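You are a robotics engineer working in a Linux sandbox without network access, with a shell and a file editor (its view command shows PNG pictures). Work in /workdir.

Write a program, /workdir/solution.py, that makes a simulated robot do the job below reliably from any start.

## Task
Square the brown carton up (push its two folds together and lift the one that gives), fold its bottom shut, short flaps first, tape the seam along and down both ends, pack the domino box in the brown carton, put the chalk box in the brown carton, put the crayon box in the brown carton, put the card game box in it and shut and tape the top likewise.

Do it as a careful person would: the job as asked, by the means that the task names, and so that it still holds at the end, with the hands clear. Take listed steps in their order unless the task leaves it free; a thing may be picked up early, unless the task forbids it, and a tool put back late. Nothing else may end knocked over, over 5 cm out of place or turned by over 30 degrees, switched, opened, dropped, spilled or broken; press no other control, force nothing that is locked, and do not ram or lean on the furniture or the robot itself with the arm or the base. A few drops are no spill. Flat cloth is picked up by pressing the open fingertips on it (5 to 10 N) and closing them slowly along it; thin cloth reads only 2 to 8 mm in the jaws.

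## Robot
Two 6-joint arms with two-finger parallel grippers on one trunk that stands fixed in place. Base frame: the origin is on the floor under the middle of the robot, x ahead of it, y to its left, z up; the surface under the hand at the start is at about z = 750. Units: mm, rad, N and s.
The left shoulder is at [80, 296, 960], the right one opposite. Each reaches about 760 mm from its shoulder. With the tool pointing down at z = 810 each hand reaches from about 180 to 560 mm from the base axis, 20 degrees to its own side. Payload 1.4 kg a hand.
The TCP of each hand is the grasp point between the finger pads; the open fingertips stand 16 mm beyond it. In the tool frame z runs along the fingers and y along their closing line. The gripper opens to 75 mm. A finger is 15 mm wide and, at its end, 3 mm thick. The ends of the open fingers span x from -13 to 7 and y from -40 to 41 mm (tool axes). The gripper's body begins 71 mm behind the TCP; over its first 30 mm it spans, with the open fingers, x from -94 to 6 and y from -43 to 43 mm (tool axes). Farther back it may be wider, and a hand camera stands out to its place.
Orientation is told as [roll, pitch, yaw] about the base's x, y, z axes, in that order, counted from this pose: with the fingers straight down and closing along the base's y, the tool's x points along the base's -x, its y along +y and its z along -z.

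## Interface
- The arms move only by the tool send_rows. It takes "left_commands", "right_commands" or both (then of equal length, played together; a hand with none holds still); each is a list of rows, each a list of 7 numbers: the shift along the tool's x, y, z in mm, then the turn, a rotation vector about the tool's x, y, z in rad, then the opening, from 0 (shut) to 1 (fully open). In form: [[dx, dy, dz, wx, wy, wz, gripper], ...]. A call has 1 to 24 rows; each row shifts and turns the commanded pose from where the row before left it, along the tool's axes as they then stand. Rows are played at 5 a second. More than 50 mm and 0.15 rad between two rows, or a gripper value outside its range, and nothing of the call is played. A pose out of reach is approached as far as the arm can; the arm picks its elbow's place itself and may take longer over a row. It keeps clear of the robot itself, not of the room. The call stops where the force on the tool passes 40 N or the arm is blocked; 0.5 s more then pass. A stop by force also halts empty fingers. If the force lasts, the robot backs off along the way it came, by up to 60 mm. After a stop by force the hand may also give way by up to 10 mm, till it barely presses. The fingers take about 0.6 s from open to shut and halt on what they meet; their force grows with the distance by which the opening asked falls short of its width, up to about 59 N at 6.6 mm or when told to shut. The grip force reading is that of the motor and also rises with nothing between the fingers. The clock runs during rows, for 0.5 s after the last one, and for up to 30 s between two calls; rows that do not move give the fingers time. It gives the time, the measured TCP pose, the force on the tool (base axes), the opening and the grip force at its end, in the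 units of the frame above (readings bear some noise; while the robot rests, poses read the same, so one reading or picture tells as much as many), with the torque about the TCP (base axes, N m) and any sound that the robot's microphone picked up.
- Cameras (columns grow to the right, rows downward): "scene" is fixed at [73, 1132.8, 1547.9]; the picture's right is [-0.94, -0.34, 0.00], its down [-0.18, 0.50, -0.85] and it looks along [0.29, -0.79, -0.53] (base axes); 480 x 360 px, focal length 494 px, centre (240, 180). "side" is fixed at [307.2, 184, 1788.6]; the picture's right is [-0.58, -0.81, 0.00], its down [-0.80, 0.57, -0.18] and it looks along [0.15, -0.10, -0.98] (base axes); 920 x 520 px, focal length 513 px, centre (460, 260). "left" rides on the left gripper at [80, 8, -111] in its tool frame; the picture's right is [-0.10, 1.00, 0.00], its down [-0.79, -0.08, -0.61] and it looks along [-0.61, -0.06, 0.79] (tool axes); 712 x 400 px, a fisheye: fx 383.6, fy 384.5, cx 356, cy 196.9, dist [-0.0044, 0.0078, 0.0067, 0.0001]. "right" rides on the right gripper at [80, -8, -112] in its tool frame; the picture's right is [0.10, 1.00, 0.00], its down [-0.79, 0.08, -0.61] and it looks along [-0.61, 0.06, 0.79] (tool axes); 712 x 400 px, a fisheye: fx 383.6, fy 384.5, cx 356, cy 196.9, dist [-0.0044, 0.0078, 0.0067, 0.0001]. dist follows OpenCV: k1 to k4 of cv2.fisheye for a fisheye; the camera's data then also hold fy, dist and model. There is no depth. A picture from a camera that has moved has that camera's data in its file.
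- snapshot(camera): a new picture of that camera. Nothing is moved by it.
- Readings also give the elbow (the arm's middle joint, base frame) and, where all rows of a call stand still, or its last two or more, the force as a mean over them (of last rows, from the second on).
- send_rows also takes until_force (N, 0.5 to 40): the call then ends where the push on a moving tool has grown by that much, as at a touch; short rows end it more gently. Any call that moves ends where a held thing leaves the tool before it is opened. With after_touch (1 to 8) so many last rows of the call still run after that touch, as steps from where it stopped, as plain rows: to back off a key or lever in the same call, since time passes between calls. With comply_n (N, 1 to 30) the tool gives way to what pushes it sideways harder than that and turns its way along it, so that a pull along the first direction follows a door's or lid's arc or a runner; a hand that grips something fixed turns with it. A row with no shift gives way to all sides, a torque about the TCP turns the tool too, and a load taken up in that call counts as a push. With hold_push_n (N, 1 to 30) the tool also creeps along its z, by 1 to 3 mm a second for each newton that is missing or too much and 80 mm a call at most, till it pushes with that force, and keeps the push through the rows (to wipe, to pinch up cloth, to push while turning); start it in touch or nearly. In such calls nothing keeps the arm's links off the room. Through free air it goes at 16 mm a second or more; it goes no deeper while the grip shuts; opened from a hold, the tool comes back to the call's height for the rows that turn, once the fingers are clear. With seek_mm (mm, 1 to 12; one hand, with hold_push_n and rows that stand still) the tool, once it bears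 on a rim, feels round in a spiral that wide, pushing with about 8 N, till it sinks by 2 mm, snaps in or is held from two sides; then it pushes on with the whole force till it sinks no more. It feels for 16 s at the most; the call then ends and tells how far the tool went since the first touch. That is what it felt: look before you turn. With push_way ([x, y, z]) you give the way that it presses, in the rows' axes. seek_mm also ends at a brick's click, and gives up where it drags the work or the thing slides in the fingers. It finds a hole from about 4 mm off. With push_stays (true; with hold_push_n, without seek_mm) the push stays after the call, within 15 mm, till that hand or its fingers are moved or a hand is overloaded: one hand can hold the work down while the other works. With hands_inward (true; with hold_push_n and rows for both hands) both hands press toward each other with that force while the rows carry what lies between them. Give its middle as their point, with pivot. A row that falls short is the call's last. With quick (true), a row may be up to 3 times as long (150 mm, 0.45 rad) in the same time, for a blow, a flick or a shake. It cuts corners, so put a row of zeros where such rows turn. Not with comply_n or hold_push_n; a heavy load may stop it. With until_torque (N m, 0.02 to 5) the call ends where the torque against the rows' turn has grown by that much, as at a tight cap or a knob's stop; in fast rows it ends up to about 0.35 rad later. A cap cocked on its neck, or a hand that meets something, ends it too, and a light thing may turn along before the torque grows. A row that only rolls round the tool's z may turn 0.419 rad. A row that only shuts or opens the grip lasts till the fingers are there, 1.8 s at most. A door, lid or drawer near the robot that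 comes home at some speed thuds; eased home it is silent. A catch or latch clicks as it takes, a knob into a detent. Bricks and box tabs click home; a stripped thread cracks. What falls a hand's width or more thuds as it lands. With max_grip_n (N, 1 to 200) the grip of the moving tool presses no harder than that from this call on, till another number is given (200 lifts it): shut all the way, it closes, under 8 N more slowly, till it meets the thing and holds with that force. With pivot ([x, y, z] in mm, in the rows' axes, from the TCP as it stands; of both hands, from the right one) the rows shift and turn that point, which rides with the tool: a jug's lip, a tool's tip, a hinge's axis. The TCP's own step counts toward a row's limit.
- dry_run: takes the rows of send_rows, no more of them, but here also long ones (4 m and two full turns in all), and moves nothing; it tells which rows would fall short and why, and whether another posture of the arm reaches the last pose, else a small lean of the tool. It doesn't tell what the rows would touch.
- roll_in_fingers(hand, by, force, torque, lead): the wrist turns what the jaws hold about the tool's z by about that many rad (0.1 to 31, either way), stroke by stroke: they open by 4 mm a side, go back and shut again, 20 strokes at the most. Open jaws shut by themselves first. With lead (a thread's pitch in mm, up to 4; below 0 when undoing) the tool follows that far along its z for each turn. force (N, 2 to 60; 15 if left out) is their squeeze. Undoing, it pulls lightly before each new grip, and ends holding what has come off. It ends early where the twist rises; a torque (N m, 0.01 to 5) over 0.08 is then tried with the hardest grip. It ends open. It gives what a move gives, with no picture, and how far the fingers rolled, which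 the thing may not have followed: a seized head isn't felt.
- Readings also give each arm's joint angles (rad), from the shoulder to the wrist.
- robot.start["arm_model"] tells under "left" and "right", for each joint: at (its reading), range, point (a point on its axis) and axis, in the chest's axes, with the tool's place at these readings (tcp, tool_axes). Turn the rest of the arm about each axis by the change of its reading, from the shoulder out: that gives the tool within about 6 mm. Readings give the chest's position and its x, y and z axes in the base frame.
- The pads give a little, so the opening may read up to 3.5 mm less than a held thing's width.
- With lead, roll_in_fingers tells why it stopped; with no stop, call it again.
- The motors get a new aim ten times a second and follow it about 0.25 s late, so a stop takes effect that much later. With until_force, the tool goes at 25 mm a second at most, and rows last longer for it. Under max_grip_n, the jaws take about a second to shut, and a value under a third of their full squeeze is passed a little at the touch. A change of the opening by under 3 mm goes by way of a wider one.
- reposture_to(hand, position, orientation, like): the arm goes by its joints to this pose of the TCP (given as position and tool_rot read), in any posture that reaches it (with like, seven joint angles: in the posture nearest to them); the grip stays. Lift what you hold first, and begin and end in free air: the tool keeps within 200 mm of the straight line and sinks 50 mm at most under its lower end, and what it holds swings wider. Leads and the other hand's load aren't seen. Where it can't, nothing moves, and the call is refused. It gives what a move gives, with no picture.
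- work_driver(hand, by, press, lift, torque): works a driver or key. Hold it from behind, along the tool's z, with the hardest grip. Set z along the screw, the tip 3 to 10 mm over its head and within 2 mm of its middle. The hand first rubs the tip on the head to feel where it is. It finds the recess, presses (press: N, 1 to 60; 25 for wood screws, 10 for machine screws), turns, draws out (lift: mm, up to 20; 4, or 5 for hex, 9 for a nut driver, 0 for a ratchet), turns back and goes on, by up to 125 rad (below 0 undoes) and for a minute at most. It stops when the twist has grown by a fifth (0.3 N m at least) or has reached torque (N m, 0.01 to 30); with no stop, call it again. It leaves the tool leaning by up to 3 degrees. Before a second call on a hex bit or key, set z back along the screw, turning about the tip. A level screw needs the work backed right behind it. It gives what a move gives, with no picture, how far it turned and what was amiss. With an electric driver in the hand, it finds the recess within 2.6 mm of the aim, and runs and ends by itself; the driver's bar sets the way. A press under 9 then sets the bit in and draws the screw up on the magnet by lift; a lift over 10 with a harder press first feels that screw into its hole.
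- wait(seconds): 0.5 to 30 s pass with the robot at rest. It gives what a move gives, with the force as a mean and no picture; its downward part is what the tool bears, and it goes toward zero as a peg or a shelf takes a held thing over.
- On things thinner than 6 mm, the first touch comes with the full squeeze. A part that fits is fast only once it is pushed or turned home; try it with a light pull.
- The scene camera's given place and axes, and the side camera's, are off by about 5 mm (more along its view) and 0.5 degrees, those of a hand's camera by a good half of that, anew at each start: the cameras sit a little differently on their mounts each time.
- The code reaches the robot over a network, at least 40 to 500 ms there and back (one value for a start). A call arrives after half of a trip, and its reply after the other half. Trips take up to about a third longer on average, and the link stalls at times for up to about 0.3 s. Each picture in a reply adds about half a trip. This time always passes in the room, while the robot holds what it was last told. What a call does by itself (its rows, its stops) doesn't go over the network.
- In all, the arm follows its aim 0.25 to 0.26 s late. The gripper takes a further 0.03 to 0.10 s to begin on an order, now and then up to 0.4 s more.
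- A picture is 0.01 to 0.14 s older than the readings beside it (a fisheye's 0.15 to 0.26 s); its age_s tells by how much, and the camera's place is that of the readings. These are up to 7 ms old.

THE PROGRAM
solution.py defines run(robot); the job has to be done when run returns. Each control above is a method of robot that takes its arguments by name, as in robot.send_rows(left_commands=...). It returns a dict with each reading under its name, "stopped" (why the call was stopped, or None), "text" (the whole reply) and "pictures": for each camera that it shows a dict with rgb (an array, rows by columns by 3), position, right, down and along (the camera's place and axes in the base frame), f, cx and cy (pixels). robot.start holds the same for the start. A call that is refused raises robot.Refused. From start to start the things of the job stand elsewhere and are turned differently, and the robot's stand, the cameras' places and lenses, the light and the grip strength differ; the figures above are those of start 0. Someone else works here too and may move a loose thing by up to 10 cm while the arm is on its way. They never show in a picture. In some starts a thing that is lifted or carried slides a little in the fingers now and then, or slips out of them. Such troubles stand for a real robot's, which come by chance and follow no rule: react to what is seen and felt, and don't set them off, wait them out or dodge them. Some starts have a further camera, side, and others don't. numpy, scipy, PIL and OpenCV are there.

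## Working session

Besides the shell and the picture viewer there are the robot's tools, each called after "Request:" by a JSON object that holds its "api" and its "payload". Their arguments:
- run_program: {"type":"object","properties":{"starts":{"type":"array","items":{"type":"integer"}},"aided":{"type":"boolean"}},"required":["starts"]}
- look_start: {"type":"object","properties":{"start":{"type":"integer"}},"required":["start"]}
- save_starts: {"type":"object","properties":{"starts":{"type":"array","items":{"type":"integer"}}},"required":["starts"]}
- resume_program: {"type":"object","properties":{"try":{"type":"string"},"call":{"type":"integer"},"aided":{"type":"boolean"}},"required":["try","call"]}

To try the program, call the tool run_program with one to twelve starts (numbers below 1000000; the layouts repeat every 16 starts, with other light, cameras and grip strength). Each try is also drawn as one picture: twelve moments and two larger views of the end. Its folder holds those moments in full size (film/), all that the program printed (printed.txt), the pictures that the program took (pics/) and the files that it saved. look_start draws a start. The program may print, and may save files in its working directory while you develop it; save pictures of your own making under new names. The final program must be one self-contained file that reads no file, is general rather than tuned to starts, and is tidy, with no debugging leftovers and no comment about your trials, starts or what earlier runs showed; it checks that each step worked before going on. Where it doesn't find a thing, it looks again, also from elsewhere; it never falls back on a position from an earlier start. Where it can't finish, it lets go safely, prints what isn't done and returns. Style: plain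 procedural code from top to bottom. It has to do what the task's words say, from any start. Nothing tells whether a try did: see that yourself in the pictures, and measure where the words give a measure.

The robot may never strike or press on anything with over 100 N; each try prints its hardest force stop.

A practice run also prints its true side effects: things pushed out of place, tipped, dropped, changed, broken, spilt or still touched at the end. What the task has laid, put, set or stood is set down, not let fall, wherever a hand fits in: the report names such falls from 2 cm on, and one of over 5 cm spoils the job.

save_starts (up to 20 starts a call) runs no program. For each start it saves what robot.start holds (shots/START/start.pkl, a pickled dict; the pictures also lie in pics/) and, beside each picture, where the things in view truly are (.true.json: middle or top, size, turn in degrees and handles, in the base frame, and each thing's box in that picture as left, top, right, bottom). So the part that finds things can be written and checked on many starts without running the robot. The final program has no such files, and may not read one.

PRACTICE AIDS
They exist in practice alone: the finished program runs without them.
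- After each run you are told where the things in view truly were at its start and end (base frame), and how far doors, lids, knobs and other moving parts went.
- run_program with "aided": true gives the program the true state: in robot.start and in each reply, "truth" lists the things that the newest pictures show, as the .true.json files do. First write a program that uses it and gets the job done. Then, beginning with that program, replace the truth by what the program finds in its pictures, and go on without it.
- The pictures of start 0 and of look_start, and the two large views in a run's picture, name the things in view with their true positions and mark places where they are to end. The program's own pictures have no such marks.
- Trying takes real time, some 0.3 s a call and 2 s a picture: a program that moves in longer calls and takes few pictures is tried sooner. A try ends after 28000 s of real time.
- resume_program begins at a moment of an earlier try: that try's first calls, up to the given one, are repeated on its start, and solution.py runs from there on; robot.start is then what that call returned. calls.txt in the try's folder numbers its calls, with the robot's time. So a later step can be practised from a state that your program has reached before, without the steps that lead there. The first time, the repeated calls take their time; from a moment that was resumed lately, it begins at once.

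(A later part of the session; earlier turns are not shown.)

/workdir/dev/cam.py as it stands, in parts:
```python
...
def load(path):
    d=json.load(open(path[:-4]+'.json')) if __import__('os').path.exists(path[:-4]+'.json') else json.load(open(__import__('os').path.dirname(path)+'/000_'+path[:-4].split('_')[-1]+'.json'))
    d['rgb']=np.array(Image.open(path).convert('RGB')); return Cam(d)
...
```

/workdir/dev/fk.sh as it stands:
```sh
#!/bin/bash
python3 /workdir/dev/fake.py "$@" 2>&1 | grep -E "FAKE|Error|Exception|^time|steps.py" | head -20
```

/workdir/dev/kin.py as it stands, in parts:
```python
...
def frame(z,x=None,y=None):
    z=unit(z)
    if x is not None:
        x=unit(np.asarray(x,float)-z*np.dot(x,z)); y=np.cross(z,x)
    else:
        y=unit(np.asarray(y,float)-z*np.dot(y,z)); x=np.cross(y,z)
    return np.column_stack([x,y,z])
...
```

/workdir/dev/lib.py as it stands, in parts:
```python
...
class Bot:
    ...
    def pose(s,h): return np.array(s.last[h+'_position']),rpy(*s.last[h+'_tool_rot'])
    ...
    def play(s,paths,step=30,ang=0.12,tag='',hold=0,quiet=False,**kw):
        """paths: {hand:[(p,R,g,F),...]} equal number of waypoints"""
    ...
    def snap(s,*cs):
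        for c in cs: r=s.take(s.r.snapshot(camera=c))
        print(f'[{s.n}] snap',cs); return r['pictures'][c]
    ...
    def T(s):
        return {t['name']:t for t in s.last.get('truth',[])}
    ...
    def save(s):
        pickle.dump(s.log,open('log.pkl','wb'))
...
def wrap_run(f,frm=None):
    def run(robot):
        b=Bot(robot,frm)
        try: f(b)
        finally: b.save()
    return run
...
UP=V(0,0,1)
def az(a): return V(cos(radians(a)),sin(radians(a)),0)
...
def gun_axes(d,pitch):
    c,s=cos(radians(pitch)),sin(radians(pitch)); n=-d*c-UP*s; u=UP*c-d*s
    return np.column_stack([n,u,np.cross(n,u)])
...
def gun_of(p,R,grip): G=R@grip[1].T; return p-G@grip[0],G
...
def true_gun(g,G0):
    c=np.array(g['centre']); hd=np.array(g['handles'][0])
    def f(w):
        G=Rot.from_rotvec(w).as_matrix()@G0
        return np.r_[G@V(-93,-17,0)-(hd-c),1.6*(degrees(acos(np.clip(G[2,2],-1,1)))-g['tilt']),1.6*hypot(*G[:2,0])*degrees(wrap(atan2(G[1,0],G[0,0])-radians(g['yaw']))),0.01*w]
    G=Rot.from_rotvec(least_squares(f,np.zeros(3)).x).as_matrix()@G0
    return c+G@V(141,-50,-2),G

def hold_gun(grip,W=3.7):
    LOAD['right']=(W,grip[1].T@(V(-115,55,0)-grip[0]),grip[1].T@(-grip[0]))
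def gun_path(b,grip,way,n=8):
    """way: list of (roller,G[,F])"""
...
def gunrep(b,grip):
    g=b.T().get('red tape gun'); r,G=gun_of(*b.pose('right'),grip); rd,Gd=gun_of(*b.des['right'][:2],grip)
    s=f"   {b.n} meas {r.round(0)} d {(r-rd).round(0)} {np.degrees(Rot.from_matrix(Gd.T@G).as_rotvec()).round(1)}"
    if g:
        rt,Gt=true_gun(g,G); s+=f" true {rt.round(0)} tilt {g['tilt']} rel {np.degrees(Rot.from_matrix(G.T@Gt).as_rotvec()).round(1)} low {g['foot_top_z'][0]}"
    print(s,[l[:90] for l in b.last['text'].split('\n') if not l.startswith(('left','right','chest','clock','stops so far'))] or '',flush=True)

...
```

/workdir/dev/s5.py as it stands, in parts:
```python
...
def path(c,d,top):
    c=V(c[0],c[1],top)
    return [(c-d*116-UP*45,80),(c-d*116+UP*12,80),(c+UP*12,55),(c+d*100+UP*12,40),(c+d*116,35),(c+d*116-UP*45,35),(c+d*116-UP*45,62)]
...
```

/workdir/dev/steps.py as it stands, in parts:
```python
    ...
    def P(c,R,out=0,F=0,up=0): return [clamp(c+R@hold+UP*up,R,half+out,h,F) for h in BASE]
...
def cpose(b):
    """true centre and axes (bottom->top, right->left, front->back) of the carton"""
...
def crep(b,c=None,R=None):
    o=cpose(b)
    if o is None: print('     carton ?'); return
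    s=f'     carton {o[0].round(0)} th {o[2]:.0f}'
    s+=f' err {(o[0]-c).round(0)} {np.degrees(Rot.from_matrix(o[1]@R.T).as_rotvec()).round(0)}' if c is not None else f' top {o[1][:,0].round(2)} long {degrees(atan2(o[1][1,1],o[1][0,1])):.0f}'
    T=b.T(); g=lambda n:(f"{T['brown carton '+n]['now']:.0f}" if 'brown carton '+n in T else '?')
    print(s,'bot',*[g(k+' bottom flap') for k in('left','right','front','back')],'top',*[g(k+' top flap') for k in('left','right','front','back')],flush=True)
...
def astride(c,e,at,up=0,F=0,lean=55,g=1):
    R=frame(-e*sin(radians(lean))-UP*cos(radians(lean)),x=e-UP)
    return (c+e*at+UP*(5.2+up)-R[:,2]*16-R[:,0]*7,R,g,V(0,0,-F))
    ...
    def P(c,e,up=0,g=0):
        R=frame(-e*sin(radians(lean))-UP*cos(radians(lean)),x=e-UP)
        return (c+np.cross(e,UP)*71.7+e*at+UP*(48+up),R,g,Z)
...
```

Request:
{"api": "resume_program", "payload": {"try": "029_start14", "call": 67, "aided": true}}

```text
start 14: the program ran to its end; ended at 241 s after 25 calls; force stops 0; side effects: toy carton back bottom is still touched; toy carton front bottom is still touched; tape gun is still touched; picture: runs/030_start14/film.png
truly, at the start (base frame, mm): domino box middle [502.0, 206.0, 777.0], turned 116.0 degrees; brown carton inside top [345.0, 30.0, 832.0], turned -90.0 degrees; chalk box middle [300.0, -275.0, 774.0], turned 2.0 degrees; crayon box middle [313.0, 296.0, 773.0], turned -127.0 degrees; card game box middle [499.0, -278.0, 771.0], turned -105.0 degrees; brown carton back bottom flap middle [304.0, -110.0, 770.0], turned to 0.0 degrees (shut 90.0, open 0.0); brown carton left bottom flap middle [308.0, 60.0, 767.0], turned to 0.0 degrees (shut 90.0, open 0.0); brown carton back wall middle [390.0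, -110.0, 770.0], turned to 178.0 degrees (shut 90.0, open 0.0); brown carton left wall middle [390.0, 60.0, 767.0], turned to 2.0 degrees (shut 90.0, open 0.0); brown carton front bottom flap middle [304.0, 30.0, 761.0], turned to 0.0 degrees (shut 90.0, open 0.0); black work board middle [390.0, -40.0, 754.0], turned -90.0 degrees; brown carton back top flap middle [476.0, -110.0, 770.0], turned to 0.0 degrees (shut 90.0, open 0.0); brown carton left top flap middle [472.0, 60.0, 767.0], turned to 0.0 degrees (shut 90.0, open 0.0); brown carton front top flap middle [476.0, 30.0, 761.0], turned to 0.0 degrees (shut 90.0, open 0.0); base tier left door middle [368.0, 434.0, 871.0], turned to 0.0 degrees (shut 0.0, open 150.0); red tape gun middle [398.0, -400.0, 788.0], turned 0.0 degrees
truly, at the end (base frame, mm): brown carton middle [350.0, -70.0, 885.0], turned -24.0 degrees; domino box middle [502.0, 206.0, 777.0], turned 116.0 degrees; brown carton inside top [378.0, -3.0, 929.0], turned -24.0 degrees; chalk box middle [300.0, -275.0, 774.0], turned 2.0 degrees; crayon box middle [313.0, 296.0, 773.0], turned -127.0 degrees; card game box middle [499.0, -278.0, 771.0], turned -105.0 degrees; brown carton left bottom flap middle [320.0, 21.0, 927.0], turned to 92.1 degrees (shut 90.0, open 0.0); brown carton left wall middle [290.0, 36.0, 880.0], turned to 87.2 degrees (shut 90.0, open 0.0); red tape gun middle [517.0, -80.0, 1060.0], turned -60.0 degrees; brown carton front bottom flap middle [362.0, -36.0, 935.0], turned to 90.4 degrees (shut 90.0, open 0.0); brown carton back bottom flap middle [398.0, 27.0, 935.0], turned to 90.4 degrees (shut 90.0, open 0.0); brown carton back wall middle [415.0, 58.0, 885.0], turned to 92.8 degrees (shut 90.0, open 0.0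); brown carton right bottom flap middle [441.0, -31.0, 933.0], turned to 92.9 degrees (shut 90.0, open 0.0); brown carton left top flap middle [294.0, 34.0, 798.0], turned to 1.2 degrees (shut 90.0, open 0.0); brown carton front top flap middle [353.0, -73.0, 799.0], turned to -1.4 degrees (shut 90.0, open 0.0); brown carton back top flap middle [417.0, 53.0, 799.0], turned to 6.0 degrees (shut 90.0, open 0.0)
truly, parts that move: brown carton back bottom flap turns from 90 (shut) to 0 (open) degrees: 0 at the start, -1.3 to 90.4 on the way, 90.4 at the end; brown carton left bottom flap turns from 90 (shut) to 0 (open) degrees: 0 at the start, 0 to 98.9 on the way, 92.1 at the end; brown carton back wall turns from 90 (shut) to 0 (open) degrees: 178 at the start, 92.8 to 178 on the way, 92.8 at the end; brown carton left wall turns from 90 (shut) to 0 (open) degrees: 2 at the start, 2 to 87.2 on the way, 87.2 at the end; brown carton front bottom flap turns from 90 (shut) to 0 (open) degrees: 0 at the start, -1.5 to 90.4 on the way, 90.4 at the end; brown carton back top flap turns from 90 (shut) to 0 (open) degrees: 0 at the start, 0 to 6.7 on the way, 6 at the end; brown carton left top flap turns from 90 (shut) to 0 (open) degrees: 0 at the start, 0 to 1.3 on the way, 1.2 at the end; brown carton front top flap turns from 90 (shut) to 0 (open) degrees: 0 at the start, -2.3 to 4.1 on the way, -1.4 at the end
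[71 t=191.9] grip r p=(346,-417,791) d=(2,1,8) dr=(0,-0,0) F=(-0.0,-0.7,-5.6) w=22.0 
[79 t=209.5] grip r p=(393,-474,781) d=(1,-0,1) dr=(-0,0,0) F=(0.2,0.0,-0.1) w=21.8 
   80 meas [ 545. -345.  898.] d [ 1.  2. -5.] [0.5 0.1 0.4] true [ 541. -341.  899.] tilt 1 rel [ 0.5  0.1 -0.2] low 872.0 
[82 t=217.9]  l p=(317,20,990) d=(2,1,1) dr=(-0,-0,0) F=(-0.4,-0.0,-0.0) w=56.2 
     carton [388. -13. 880.] th 87 top [ 0.  0. -1.] long 155 bot 93 93 53 53 top 1 ? 1 ?
[83 t=220.3]  l p=(309,29,959) d=(-6,9,-14) dr=(3,2,-0) F=(0.2,-0.4,-4.2) w=56.1 
     carton [387. -13. 880.] th 87 top [ 0. -0. -1.] long 155 bot 93 93 65 68 top 1 ? 1 3
[84 t=222.5]  l p=(308,30,940) d=(-7,10,-17) dr=(3,2,-0) F=(-1.3,0.7,-8.4) w=56.2 
     carton [387. -13. 880.] th 87 top [ 0. -0. -1.] long 155 bot 93 93 90 88 top 1 ? 1 3
[85 t=224.3]  l p=(310,27,936) d=(-5,8,-11) dr=(2,1,0) F=(-0.4,-0.0,-14.5) w=56.2 
     carton [387. -13. 880.] th 87 top [ 0. -0. -1.] long 155 bot 93 93 90 90 top 1 ? 1 3
   87 meas [529. -79. 880.] d [ 0. -2. -7.] [ 0.4 -0.7 -0.6] true [523. -88. 876.] tilt 87 rel [-3.2 -1.9 -2. ] low 861.0 
     carton [389.  -9. 880.] th 87 top [-0. -0. -1.] long 155 bot 92 93 90 90 top 1 ? -2 7
[88] snap ('scene',)
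   89 meas [486. -59. 882.] d [-6.  2. -6.] [-0.3 -0.4 -1.4] true [487. -69. 879.] tilt 88 rel [-0.1 -1.7 -0.7] low 864.0 
     carton [387.  -8. 881.] th 87 top [ 0.01 -0.01 -1.  ] long 155 bot 92 93 90 90 top 1 ? -2 ?
[90] snap ('scene',)
   91 meas [479. -60. 919.] d [-14.   1. -10.] [-0.5 -1.3 -2.6] true [480. -68. 916.] tilt 87 rel [ 1.4 -1.8 -0.9] low 901.0 
     carton [382.  -6. 885.] th 87 top [ 0.04 -0.02 -1.  ] long 156 bot 92 93 90 90 top 1 ? -1 6
[92] snap ('scene',)
```

```bash
cd /workdir; python3 - <<'E'
from PIL import Image
import glob
fs=sorted(glob.glob('runs/030_start14/pics/*_scene.png'))[-3:]
o=Image.new('RGB',(1800,700))
for i,f in enumerate(fs): o.paste(Image.open(f).crop((130,30,370,310)).resize((600,700),Image.LANCZOS),(600*i,0))
o.save('v/a.png')
E
```

```text
(no output)
```

View /workdir/v/a.png

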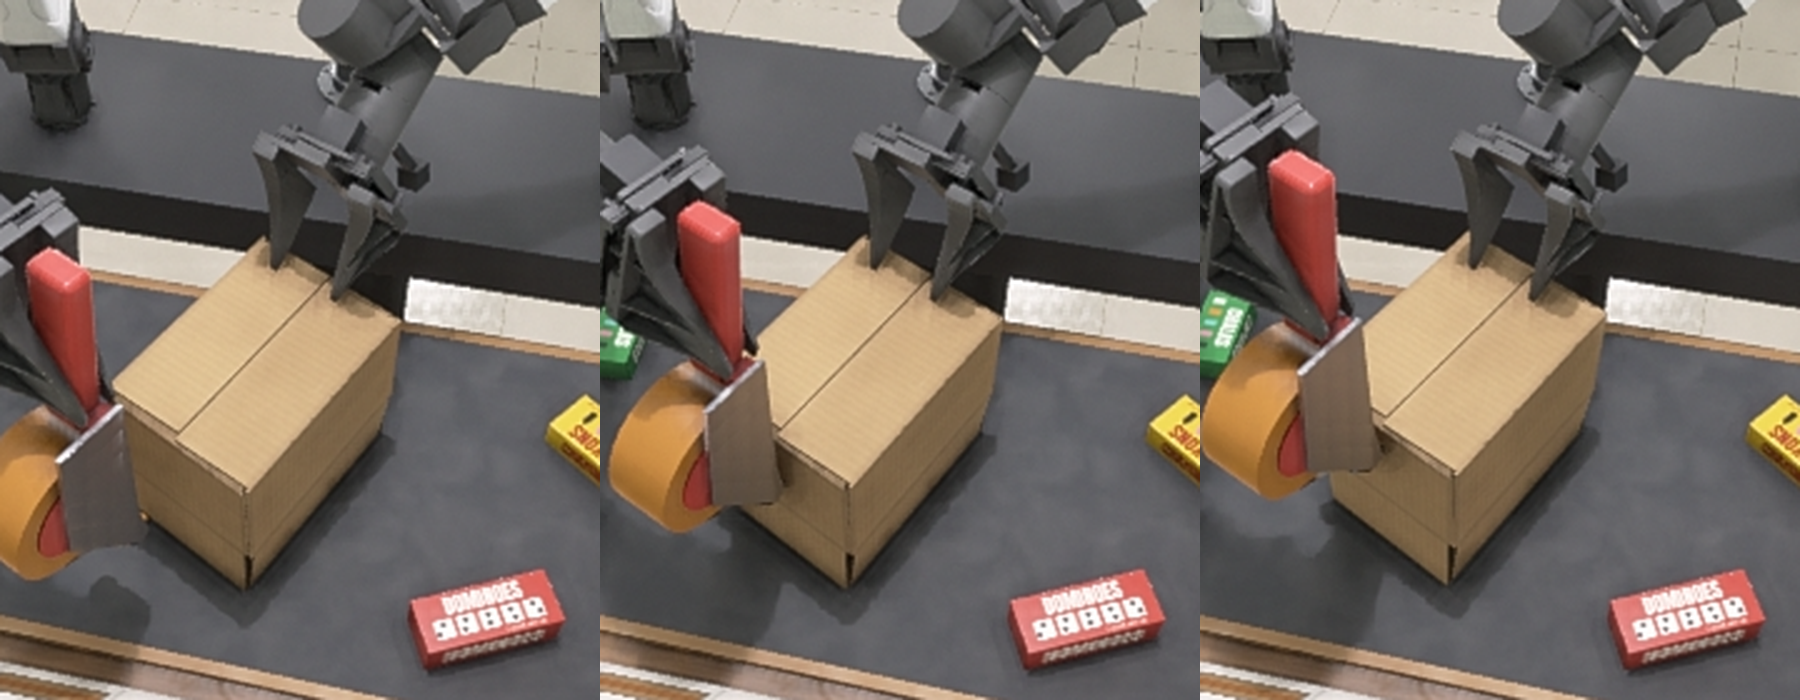

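```bash
cd /workdir; cat > solution.py <<'E'
import sys; sys.path.insert(0,'/workdir/dev')
from steps import *
def main(b):
    g1=b.mem['grip']; hold_gun(g1)
    c,e=V(389,-9,927),az(155.3); w=np.cross(e,UP); top=c+UP*5.3+w*12
    def mv(way,step=30,hold=2,**kw): b.play({'right':gun_path(b,g1,way)},step=step,hold=hold,quiet=True,**kw); gunrep(b,g1); crep(b)
    G=gun_axes(e,82); r0=top-e*116-UP*35
    mv([(r0-e*25,G),(r0-e*5,G),(r0,G,e*4)],6)
    mv([(r0+UP*35,G,e*3+UP*2)],6)
    k=top-e*103.5
    mv([(k+(UP*sin(a)-e*cos(a))*12.5,G,(e*cos(a)-UP*sin(a))*4+(e*sin(a)+UP*cos(a))*2) for a in np.radians([30,60,90])],4)
    mv([(top-e*60+UP*12.5,gun_axes(e,70),e*2-UP*6)],6)
    b.snap('scene')
    mv([(top-e*20+UP*12.5,gun_axes(e,60),e*2-UP*8)],6)
    b.snap('scene','side')
run=wrap_run(main,('030_start14',88))
E
dev/fk.sh 030_start14 88
```

```text
time 19.5
```

Request:
{"api": "resume_program", "payload": {"try": "030_start14", "call": 88, "aided": true}}

```text
start 14: the program ran to its end; ended at 253 s after 8 calls; force stops 0; side effects: toy carton back bottom is still touched; toy carton front bottom is still touched; tape gun is still touched; toy carton does not stay where it was left; tape gun does not stay where it was left; picture: runs/031_start14/film.png
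truly, at the start (base frame, mm): domino box middle [502.0, 206.0, 777.0], turned 116.0 degrees; brown carton inside top [345.0, 30.0, 832.0], turned -90.0 degrees; chalk box middle [300.0, -275.0, 774.0], turned 2.0 degrees; crayon box middle [313.0, 296.0, 773.0], turned -127.0 degrees; card game box middle [499.0, -278.0, 771.0], turned -105.0 degrees; brown carton back bottom flap middle [304.0, -110.0, 770.0], turned to 0.0 degrees (shut 90.0, open 0.0); brown carton left bottom flap middle [308.0, 60.0, 767.0], turned to 0.0 degrees (shut 90.0, open 0.0); brown carton back wall middle [390.0, -110.0, 770.0], turned to 178.0 degrees (shut 90.0, open 0.0); brown carton left wall middle [390.0, 60.0, 767.0], turned to 2.0 degrees (shut 90.0, open 0.0); brown carton front bottom flap middle [304.0, 30.0, 761.0], turned to 0.0 degrees (shut 90.0, open 0.0); black work board middle [390.0, -40.0, 754.0], turned -90.0 degrees; brown carton back top flap middle [476.0, -110.0, 770.0], turned to 0.0 degrees (shut 90.0, open 0.0); brown carton left top flap middle [472.0, 60.0, 767.0], turned to 0.0 degrees (shut 90.0, open 0.0); brown carton front top flap middle [476.0, 30.0, 761.0], turned to 0.0 degrees (shut 90.0, open 0.0); base tier left door middle [368.0, 434.0, 871.0], turned to 0.0 degrees (shut 0.0, open 150.0); red tape gun middle [398.0, -400.0, 788.0], turned 0.0 degrees
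truly, at the end (base frame, mm): brown carton middle [330.0, -62.0, 897.0], turned -24.0 degrees; domino box middle [502.0, 206.0, 777.0], turned 116.0 degrees; brown carton inside top [352.0, 8.0, 940.0], turned -24.0 degrees; chalk box middle [300.0, -275.0, 774.0], turned 2.0 degrees; crayon box middle [313.0, 296.0, 773.0], turned -127.0 degrees; card game box middle [499.0, -278.0, 771.0], turned -105.0 degrees; brown carton left bottom flap middle [294.0, 32.0, 929.0], turned to 91.1 degrees (shut 90.0, open 0.0); brown carton front bottom flap middle [336.0, -25.0, 946.0], turned to 90.4 degrees (shut 90.0, open 0.0); brown carton back bottom flap middle [371.0, 38.0, 946.0], turned to 90.4 degrees (shut 90.0, open 0.0); red tape gun middle [422.0, -36.0, 1079.0], turned -39.0 degrees; brown carton left wall middle [271.0, 44.0, 877.0], turned to 87.3 degrees (shut 90.0, open 0.0); brown carton right bottom flap middle [414.0, -19.0, 954.0], turned to 92.9 degrees (shut 90.0, open 0.0); brown carton back wall middle [395.0, 66.0, 897.0], turned to 92.7 degrees (shut 90.0, open 0.0); brown carton left top flap middle [286.0, 36.0, 796.0], turned to 1.2 degrees (shut 90.0, open 0.0); brown carton right wall middle [453.0, -39.0, 917.0], turned to 87.3 degrees (shut 90.0, open 0.0); brown carton front top flap middle [344.0, -69.0, 812.0], turned to -0.2 degrees (shut 90.0, open 0.0)
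truly, parts that move: brown carton back bottom flap turns from 90 (shut) to 0 (open) degrees: 0 at the start, 0 to 90.4 on the way, 90.4 at the end; brown carton left bottom flap turns from 90 (shut) to 0 (open) degrees: 0 at the start, 0 to 93 on the way, 91.1 at the end; brown carton back wall turns from 90 (shut) to 0 (open) degrees: 178 at the start, 92.7 to 178 on the way, 92.7 at the end; brown carton left wall turns from 90 (shut) to 0 (open) degrees: 2 at the start, 2 to 87.3 on the way, 87.3 at the end; brown carton front bottom flap turns from 90 (shut) to 0 (open) degrees: 0 at the start, 0 to 90.4 on the way, 90.4 at the end; brown carton back top flap turns from 90 (shut) to 0 (open) degrees: 0 at the start, 0 to 6.7 on the way, 6 at the end; brown carton left top flap turns from 90 (shut) to 0 (open) degrees: 0 at the start, 0 to 1.3 on the way, 1.2 at the end; brown carton front top flap turns from 90 (shut) to 0 (open) degrees: 0 at the start, -2.3 to 1.1 on the way, -0.2 at the end
   89 meas [495. -45. 890.] d [-4.  1. -7.] [-0.5 -0.5 -1.2] true [494. -58. 887.] tilt 87 rel [-3.4 -2.1 -0.9] low 871.0 ['heard: rip']
     carton [389.  -9. 880.] th 87 top [ 0. -0. -1.] long 156 bot 92 93 90 90 top 1 ? -2 6
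   90 meas [497. -37. 941.] d [-3. 10.  8.] [-0.8  1.3 -0.7] true [496. -48. 936.] tilt 89 rel [-1.6 -2.  -0.8] low 922.0 
     carton [388.  -8. 880.] th 87 top [-0. -0. -1.] long 156 bot 92 93 90 90 top 1 ? -2 6
   91 meas [492. -42. 940.] d [ 4. -1. -5.] [ 0.1 -0.3 -0. ] true [491. -50. 937.] tilt 88 rel [ 0.5 -1.8 -1.2] low 922.0 ['heard: rip']
     carton [388.  -8. 880.] th 87 top [-0. -0. -1.] long 156 bot 91 93 90 90 top 1 ? -1 6
   92 meas [467. -60. 918.] d [ 19. -36. -27.] [ 2.1 -5.9  2.2] true [466. -74. 916.] tilt 82 rel [-2.7 -2.4 -0.1] low 896.0 
     carton [376.  -3. 889.] th 87 top [ 0.09 -0.04 -1.  ] long 155 bot 91 93 90 90 top 1 ? -1 6
[93] snap ('scene',)
   94 meas [448. -55. 937.] d [ 35. -48.  -8.] [ 4.7 -6.8  4.8] true [453. -68. 936.] tilt 85 rel [-0.8 -1.6  1.2] low 916.0 ['heard: snap']
     carton [362.   2. 897.] th 87 top [ 0.17 -0.09 -0.98] long 156 bot 91 93 90 90 top 1 ? -0 ?
[96] snap ('scene', 'side')
```

```bash
cd /workdir; cat > dev/crop.py <<'E'
import sys,glob
from PIL import Image
# crop.py x0 y0 x1 y1 scale files...
x0,y0,x1,y1=map(int,sys.argv[1:5]); s=float(sys.argv[5]); fs=sys.argv[6:]
w,h=int((x1-x0)*s),int((y1-y0)*s); n=max(1,min(len(fs),1900//w))
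o=Image.new('RGB',(w*n,h*((len(fs)+n-1)//n)))
for i,f in enumerate(fs): o.paste(Image.open(f).convert('RGB').crop((x0,y0,x1,y1)).resize((w,h),Image.LANCZOS),(w*(i%n),h*(i//n)))
o.save('/workdir/v/a.png')
E
python3 dev/crop.py 130 30 370 310 2.3 $(ls runs/031_start14/pics/*_scene.png | tail -2) runs/031_start14/film/11*.png; grep -i heard runs/031_start14/calls.txt | head; tail -9 runs/031_start14/calls.txt | cut -c1-200
```

```text
88 234.0 s snapshot
89 238.4 s send_rows
90 241.4 s send_rows
91 244.8 s send_rows
92 249.2 s send_rows
93 249.3 s snapshot
94 253.1 s send_rows
95 253.2 s snapshot
96 253.3 s snapshot
```

View /workdir/v/a.png

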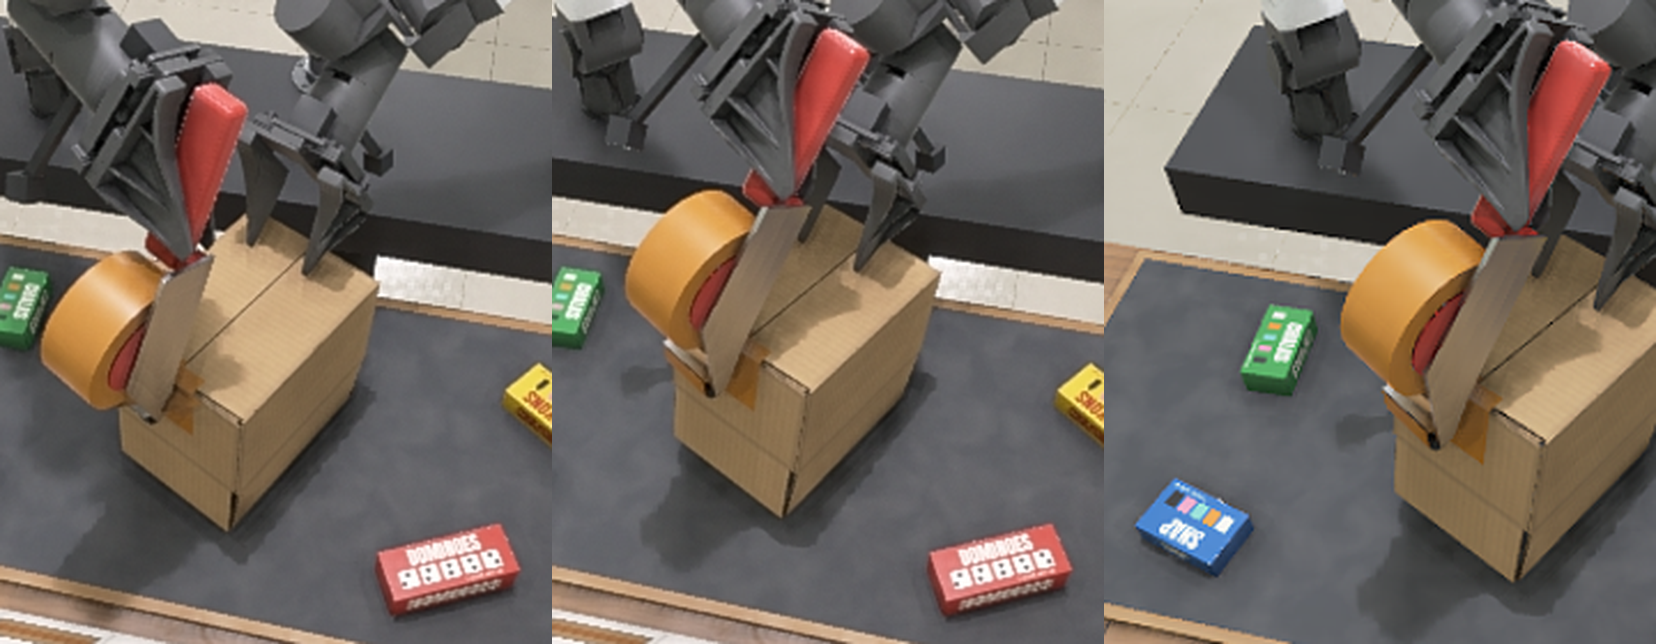

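```bash
cd /workdir; cat > solution.py <<'E'
import sys; sys.path.insert(0,'/workdir/dev')
from steps import *
def main(b):
    g1=b.mem['grip']; hold_gun(g1)
    c,e=V(389,-9,927),az(155.3); w=np.cross(e,UP); top=c+UP*5.3+w*10
    def mv(way,step=30,hold=1,**kw): b.play({'right':gun_path(b,g1,way)},step=step,hold=hold,quiet=True,**kw); gunrep(b,g1); crep(b)
    G=gun_axes(e,82); r0=top-e*116-UP*35
    mv([(r0-e*25,G),(r0-e*5,G),(r0,G,e*4)],6)
    mv([(r0+UP*35,G,e*3+UP*2)],6)
    mv([(r0+UP*58+e*5,G,e*2+UP*2),(r0+UP*56+e*25,gun_axes(e,78),e*2)],5)
    mv([(top-e*75+UP*12.5,gun_axes(e,72),e*2-UP*4)],6)
    b.snap('scene')
    mv([(top-e*45+UP*12.5,gun_axes(e,65),e*2-UP*6)],6)
    mv([(top-e*5+UP*12.5,gun_axes(e,62),e*2-UP*6)],6)
    b.snap('scene')
    b.play({'left':[astride(c,e,75,30,g=0.75),astride(c+w*90,e,90,60,g=0.75)]},step=15,hold=1); crep(b)
    b.snap('scene')
run=wrap_run(main,('030_start14',88))
E
dev/fk.sh 030_start14 88
```

```text
time 23.900000000000002
```

Request:
{"api": "resume_program", "payload": {"try": "030_start14", "call": 88, "aided": true}}

```text
start 14: the program ran to its end; ended at 256 s after 10 calls; force stops 0; side effects: toy carton front bottom is still touched; tape gun is still touched; picture: runs/032_start14/film.png
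truly, at the start (base frame, mm): domino box middle [502.0, 206.0, 777.0], turned 116.0 degrees; brown carton inside top [345.0, 30.0, 832.0], turned -90.0 degrees; chalk box middle [300.0, -275.0, 774.0], turned 2.0 degrees; crayon box middle [313.0, 296.0, 773.0], turned -127.0 degrees; card game box middle [499.0, -278.0, 771.0], turned -105.0 degrees; brown carton back bottom flap middle [304.0, -110.0, 770.0], turned to 0.0 degrees (shut 90.0, open 0.0); brown carton left bottom flap middle [308.0, 60.0, 767.0], turned to 0.0 degrees (shut 90.0, open 0.0); brown carton back wall middle [390.0, -110.0, 770.0], turned to 178.0 degrees (shut 90.0, open 0.0); brown carton left wall middle [390.0, 60.0, 767.0], turned to 2.0 degrees (shut 90.0, open 0.0); brown carton front bottom flap middle [304.0, 30.0, 761.0], turned to 0.0 degrees (shut 90.0, open 0.0); black work board middle [390.0, -40.0, 754.0], turned -90.0 degrees; brown carton back top flap middle [476.0, -110.0, 770.0], turned to 0.0 degrees (shut 90.0, open 0.0); brown carton left top flap middle [472.0, 60.0, 767.0], turned to 0.0 degrees (shut 90.0, open 0.0); brown carton front top flap middle [476.0, 30.0, 761.0], turned to 0.0 degrees (shut 90.0, open 0.0); base tier left door middle [368.0, 434.0, 871.0], turned to 0.0 degrees (shut 0.0, open 150.0); red tape gun middle [398.0, -400.0, 788.0], turned 0.0 degrees
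truly, at the end (base frame, mm): brown carton middle [356.0, -72.0, 880.0], turned -24.0 degrees; domino box middle [502.0, 206.0, 777.0], turned 116.0 degrees; brown carton inside top [385.0, -7.0, 925.0], turned -24.0 degrees; chalk box middle [300.0, -275.0, 774.0], turned 2.0 degrees; crayon box middle [313.0, 296.0, 773.0], turned -127.0 degrees; card game box middle [499.0, -278.0, 771.0], turned -105.0 degrees; brown carton left bottom flap middle [327.0, 18.0, 927.0], turned to 90.8 degrees (shut 90.0, open 0.0); brown carton left wall middle [296.0, 34.0, 880.0], turned to 87.2 degrees (shut 90.0, open 0.0); red tape gun middle [378.0, 7.0, 1093.0], turned -26.0 degrees; brown carton front bottom flap middle [371.0, -40.0, 931.0], turned to 90.3 degrees (shut 90.0, open 0.0); brown carton back bottom flap middle [406.0, 24.0, 931.0], turned to 90.4 degrees (shut 90.0, open 0.0); brown carton back wall middle [421.0, 56.0, 880.0], turned to 92.8 degrees (shut 90.0, open 0.0); brown carton left top flap middle [296.0, 33.0, 798.0], turned to 1.2 degrees (shut 90.0, open 0.0); brown carton right bottom flap middle [449.0, -34.0, 925.0], turned to 92.9 degrees (shut 90.0, open 0.0); brown carton front top flap middle [356.0, -73.0, 794.0], turned to -1.4 degrees (shut 90.0, open 0.0); brown carton back top flap middle [419.0, 52.0, 794.0], turned to 6.1 degrees (shut 90.0, open 0.0)
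truly, parts that move: brown carton back bottom flap turns from 90 (shut) to 0 (open) degrees: 0 at the start, 0 to 90.4 on the way, 90.4 at the end; brown carton left bottom flap turns from 90 (shut) to 0 (open) degrees: 0 at the start, 0 to 92.1 on the way, 90.8 at the end; brown carton back wall turns from 90 (shut) to 0 (open) degrees: 178 at the start, 92.8 to 178 on the way, 92.8 at the end; brown carton left wall turns from 90 (shut) to 0 (open) degrees: 2 at the start, 2 to 87.2 on the way, 87.2 at the end; brown carton front bottom flap turns from 90 (shut) to 0 (open) degrees: 0 at the start, 0 to 90.4 on the way, 90.3 at the end; brown carton back top flap turns from 90 (shut) to 0 (open) degrees: 0 at the start, 0 to 6.7 on the way, 6.1 at the end; brown carton left top flap turns from 90 (shut) to 0 (open) degrees: 0 at the start, 0 to 1.2 on the way, 1.2 at the end; brown carton front top flap turns from 90 (shut) to 0 (open) degrees: 0 at the start, -2.3 to 0 on the way, -1.4 at the end
   89 meas [494. -47. 890.] d [-4.  1. -7.] [-0.2 -0.5 -1.2] true [493. -61. 887.] tilt 87 rel [-3.7 -2.1 -0.8] low 871.0 ['heard: rip']
     carton [388.  -8. 881.] th 87 top [ 0.01 -0.   -1.  ] long 156 bot 92 93 90 90 top 1 ? -2 6
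   90 meas [496. -43. 936.] d [-3.  6.  4.] [-0.5  0.6 -0.4] true [493. -54. 931.] tilt 88 rel [-2.5 -2.1 -1.3] low 917.0 
     carton [387.  -8. 881.] th 87 top [ 0.01 -0.01 -1.  ] long 156 bot 92 93 90 90 top 1 ? -2 6
   91 meas [452. -26. 949.] d [-23.  12.  -4.] [-2.1 -0.  -3.9] true [449. -37. 945.] tilt 87 rel [-3.2 -2.2 -1.1] low 930.0 
     carton [388.  -8. 880.] th 87 top [-0.  0. -1.] long 156 bot 91 93 90 90 top 1 ? -2 6
   92 meas [446. -17. 948.] d [-15.  14.   3.] [-1.8  1.4 -2.6] true [444. -28. 945.] tilt 88 rel [-2.3 -2.2 -0.9] low 929.0 ['heard: snap, rip']
     carton [388.  -8. 880.] th 87 top [-0. -0. -1.] long 156 bot 91 93 90 90 top 1 ? -2 6
[93] snap ('scene',)
   94 meas [428.  -7. 948.] d [-6. 12.  3.] [-1.   1.6 -1.3] true [429. -19. 945.] tilt 88 rel [-2.9 -2.1  0.1] low 928.0 ['heard: rip']
     carton [388.  -8. 880.] th 87 top [-0. -0. -1.] long 156 bot 91 93 90 90 top 1 ? -2 6
   95 meas [393.  11. 948.] d [-5. 13.  3.] [-0.9  1.8 -1.2] true [395.  -3. 945.] tilt 88 rel [-2.6 -2.3  0.3] low 927.0 ['heard: rip']
     carton [388.  -8. 880.] th 87 top [-0. -0. -1.] long 156 bot 91 93 90 90 top 1 ? -1 6
[96] snap ('scene',)
[97 t=255.4]  l p=(304,37,942) d=(0,0,0) dr=(0,0,0) F=(0.1,-0.0,-0.1) w=56.1 ['left hand out of reach, approached as far as the arm can: row 7 (row 7: the arm would meet the other']
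     carton [388.  -8. 880.] th 87 top [-0. -0. -1.] long 156 bot 91 93 90 90 top 1 ? -1 6
[98] snap ('scene',)
```

```bash
cd /workdir; python3 dev/crop.py 130 30 370 310 2.6 $(ls runs/032_start14/pics/*_scene.png | tail -3); python3 - <<'E'
import pickle
L=pickle.load(open('runs/032_start14/log.pkl','rb'))
print([x['text'][:700] for x in L if x['n']==97][-1])
E
```

```text
clock: 255.4
left_position: [303.8, 36.6, 941.8]
left_tool_rot: [0.059, -0.873, -0.484]
left_wrist_force: [-0.6, 0.5, 0.0]
left_moment: [-0.03, 0.01, 0.02]
left_gripper_width: 56.1
left_finger_force: 0.1
left_joint angles: [0.981, -0.141, 0.0, 2.304, 0.19, 2.0, 0.344]
left_elbow: [51.1, 314.3, 1220.5]
left hand out of reach, approached as far as the arm can: row 7 (row 7: the arm would meet the other arm; short by 8.0 mm and 0.017 rad)
right_position: [338.2, 33.2, 1136.6]
right_tool_rot: [-1.056, -1.11, 2.166]
right_wrist_force: [-0.1, -0.5, 3.4]
right_moment: [-0.22, -0.26, -0.03]
right_gripper_width: 21.8
right_finger_force: 52.0
right_joint angles: [0.834, -0.244, 0.0, 2.004, 0.038, 1.34
```

View /workdir/v/a.png

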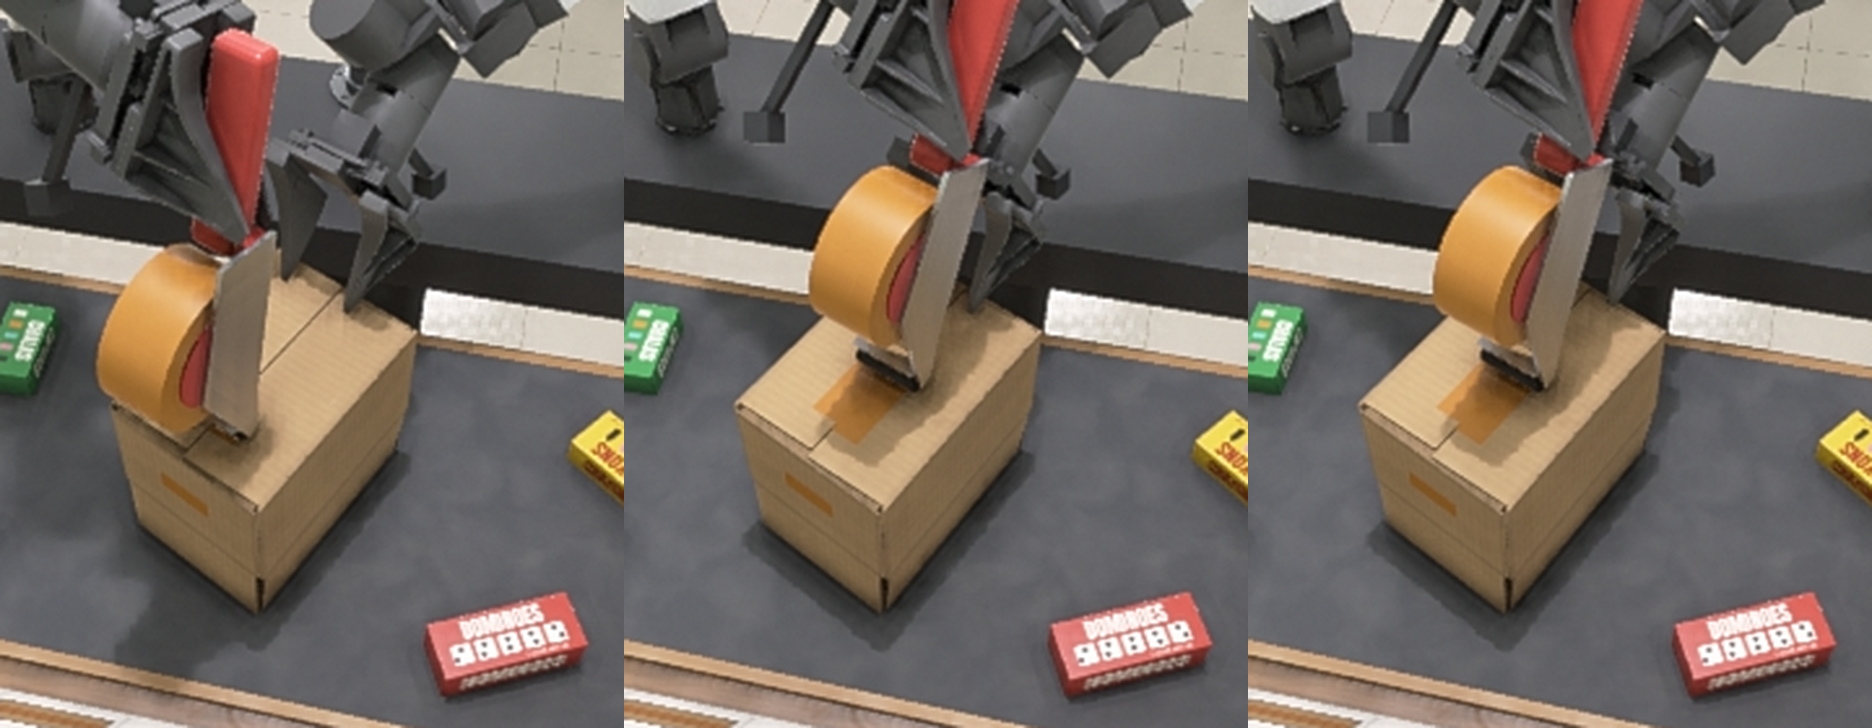

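```bash
cd /workdir; cat >> dev/steps.py <<'E'
def beside(c,e,at,up=0,F=Z,lean=48,side=52,turn=-45):
    d=Rz(radians(turn))@-e
    R=frame(d*sin(radians(lean))-UP*cos(radians(lean)),x=-d-UP)
    return (c+e*at+np.cross(e,UP)*side+UP*(5.2+up)-R[:,2]*16-R[:,0]*7,R,0,np.array(F,float))
E
cat > solution.py <<'E'
import sys; sys.path.insert(0,'/workdir/dev')
from steps import *
def main(b):
    g1=b.mem['grip']; hold_gun(g1)
    c,e=V(389,-9,927),az(155.3); w=np.cross(e,UP); top=c+UP*5.3+w*8
    def mv(way,left=None,step=30,hold=1,**kw):
        r=gun_path(b,g1,way); P={'right':r}
        if left is not None: P['left']=[left]*len(r)
        b.play(P,step=step,hold=hold,quiet=True,**kw)
        g=b.T().get('red tape gun'); rm,Gm=gun_of(*b.pose('right'),g1); o=cpose(b)
        A=np.array([e,w,UP]); cc=o[0]+UP*52.3 if o else c
        print(b.n,'des',(A@(way[-1][0]-top)).round(0),'meas',(A@(rm-top)).round(0),'true',(A@(true_gun(g,Gm)[0]-cc)).round(0) if g else '?','carton',(A@(cc-c-UP*5.3)).round(0),(A@o[1][:,0]).round(2) if o else '',[l[:150] for l in b.last['text'].split('\n') if l.startswith(('heard','stopped')) or 'reach' in l])
    GA=lambda p:gun_axes(e,p); R=lambda s,z:top+e*s+UP*z
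    L=lambda f:(*astride(c,e,70,0,g=0.75)[:3],-UP*18-e*f)
    mv([(R(-140,-62),GA(80)),(R(-120,-62),GA(80))],L(0),10)
    mv([(R(-116,-62),GA(80),e*7)],L(4),8)
    mv([(R(-116,-30),GA(80),e*7+UP)],L(4),6)
    mv([(R(-116,-2),GA(80),e*7+UP)],L(4),6)
    mv([(R(-116,0),GA(80),e*1),(R(-114,22),GA(78))],L(0),8)
    mv([(R(-98,22),GA(76)),(R(-98,12.5),GA(76),-UP*7)],L(0),6)
    mv([(R(-70,12.5),GA(74),-UP*7)],L(0),6)
    b.snap('scene')
    b.play({'left':[astride(c,e,75,25,g=0.75)]},step=15,hold=2,quiet=True); crep(b)
    b.play({'left':[beside(c,e,0,25),beside(c,e,0,0,-UP*15)]},step=15,hold=1); crep(b)
    for s,p in((-20,62),(40,50),(95,40)): mv([(R(s,12.5),GA(p),e-UP*7)],step=10)
    b.snap('scene')
    S=lambda f:beside(c,e,0,0,-UP*20+e*f)
    mv([(R(100,14),GA(40)),(R(122,14),GA(38)),(R(122,-6),GA(38))],S(0),8)
    mv([(R(116,-6),GA(38),-e*7)],S(4),6)
    mv([(R(116,-35),GA(38),-e*7-UP)],S(4),6)
    mv([(R(116,-62),GA(38),-e*7-UP)],S(4),6)
    for p in (50,62,74): mv([(R(116,-62),GA(p),-e*3)],S(2),6)
    mv([(R(150,-62),GA(70))],S(0),10)
    mv([(R(160,40),GA(60))],S(0),15)
    b.snap('scene','side')
run=wrap_run(main,('030_start14',88))
E
dev/fk.sh 030_start14 88
```

```text
time 58.100000000000016
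```

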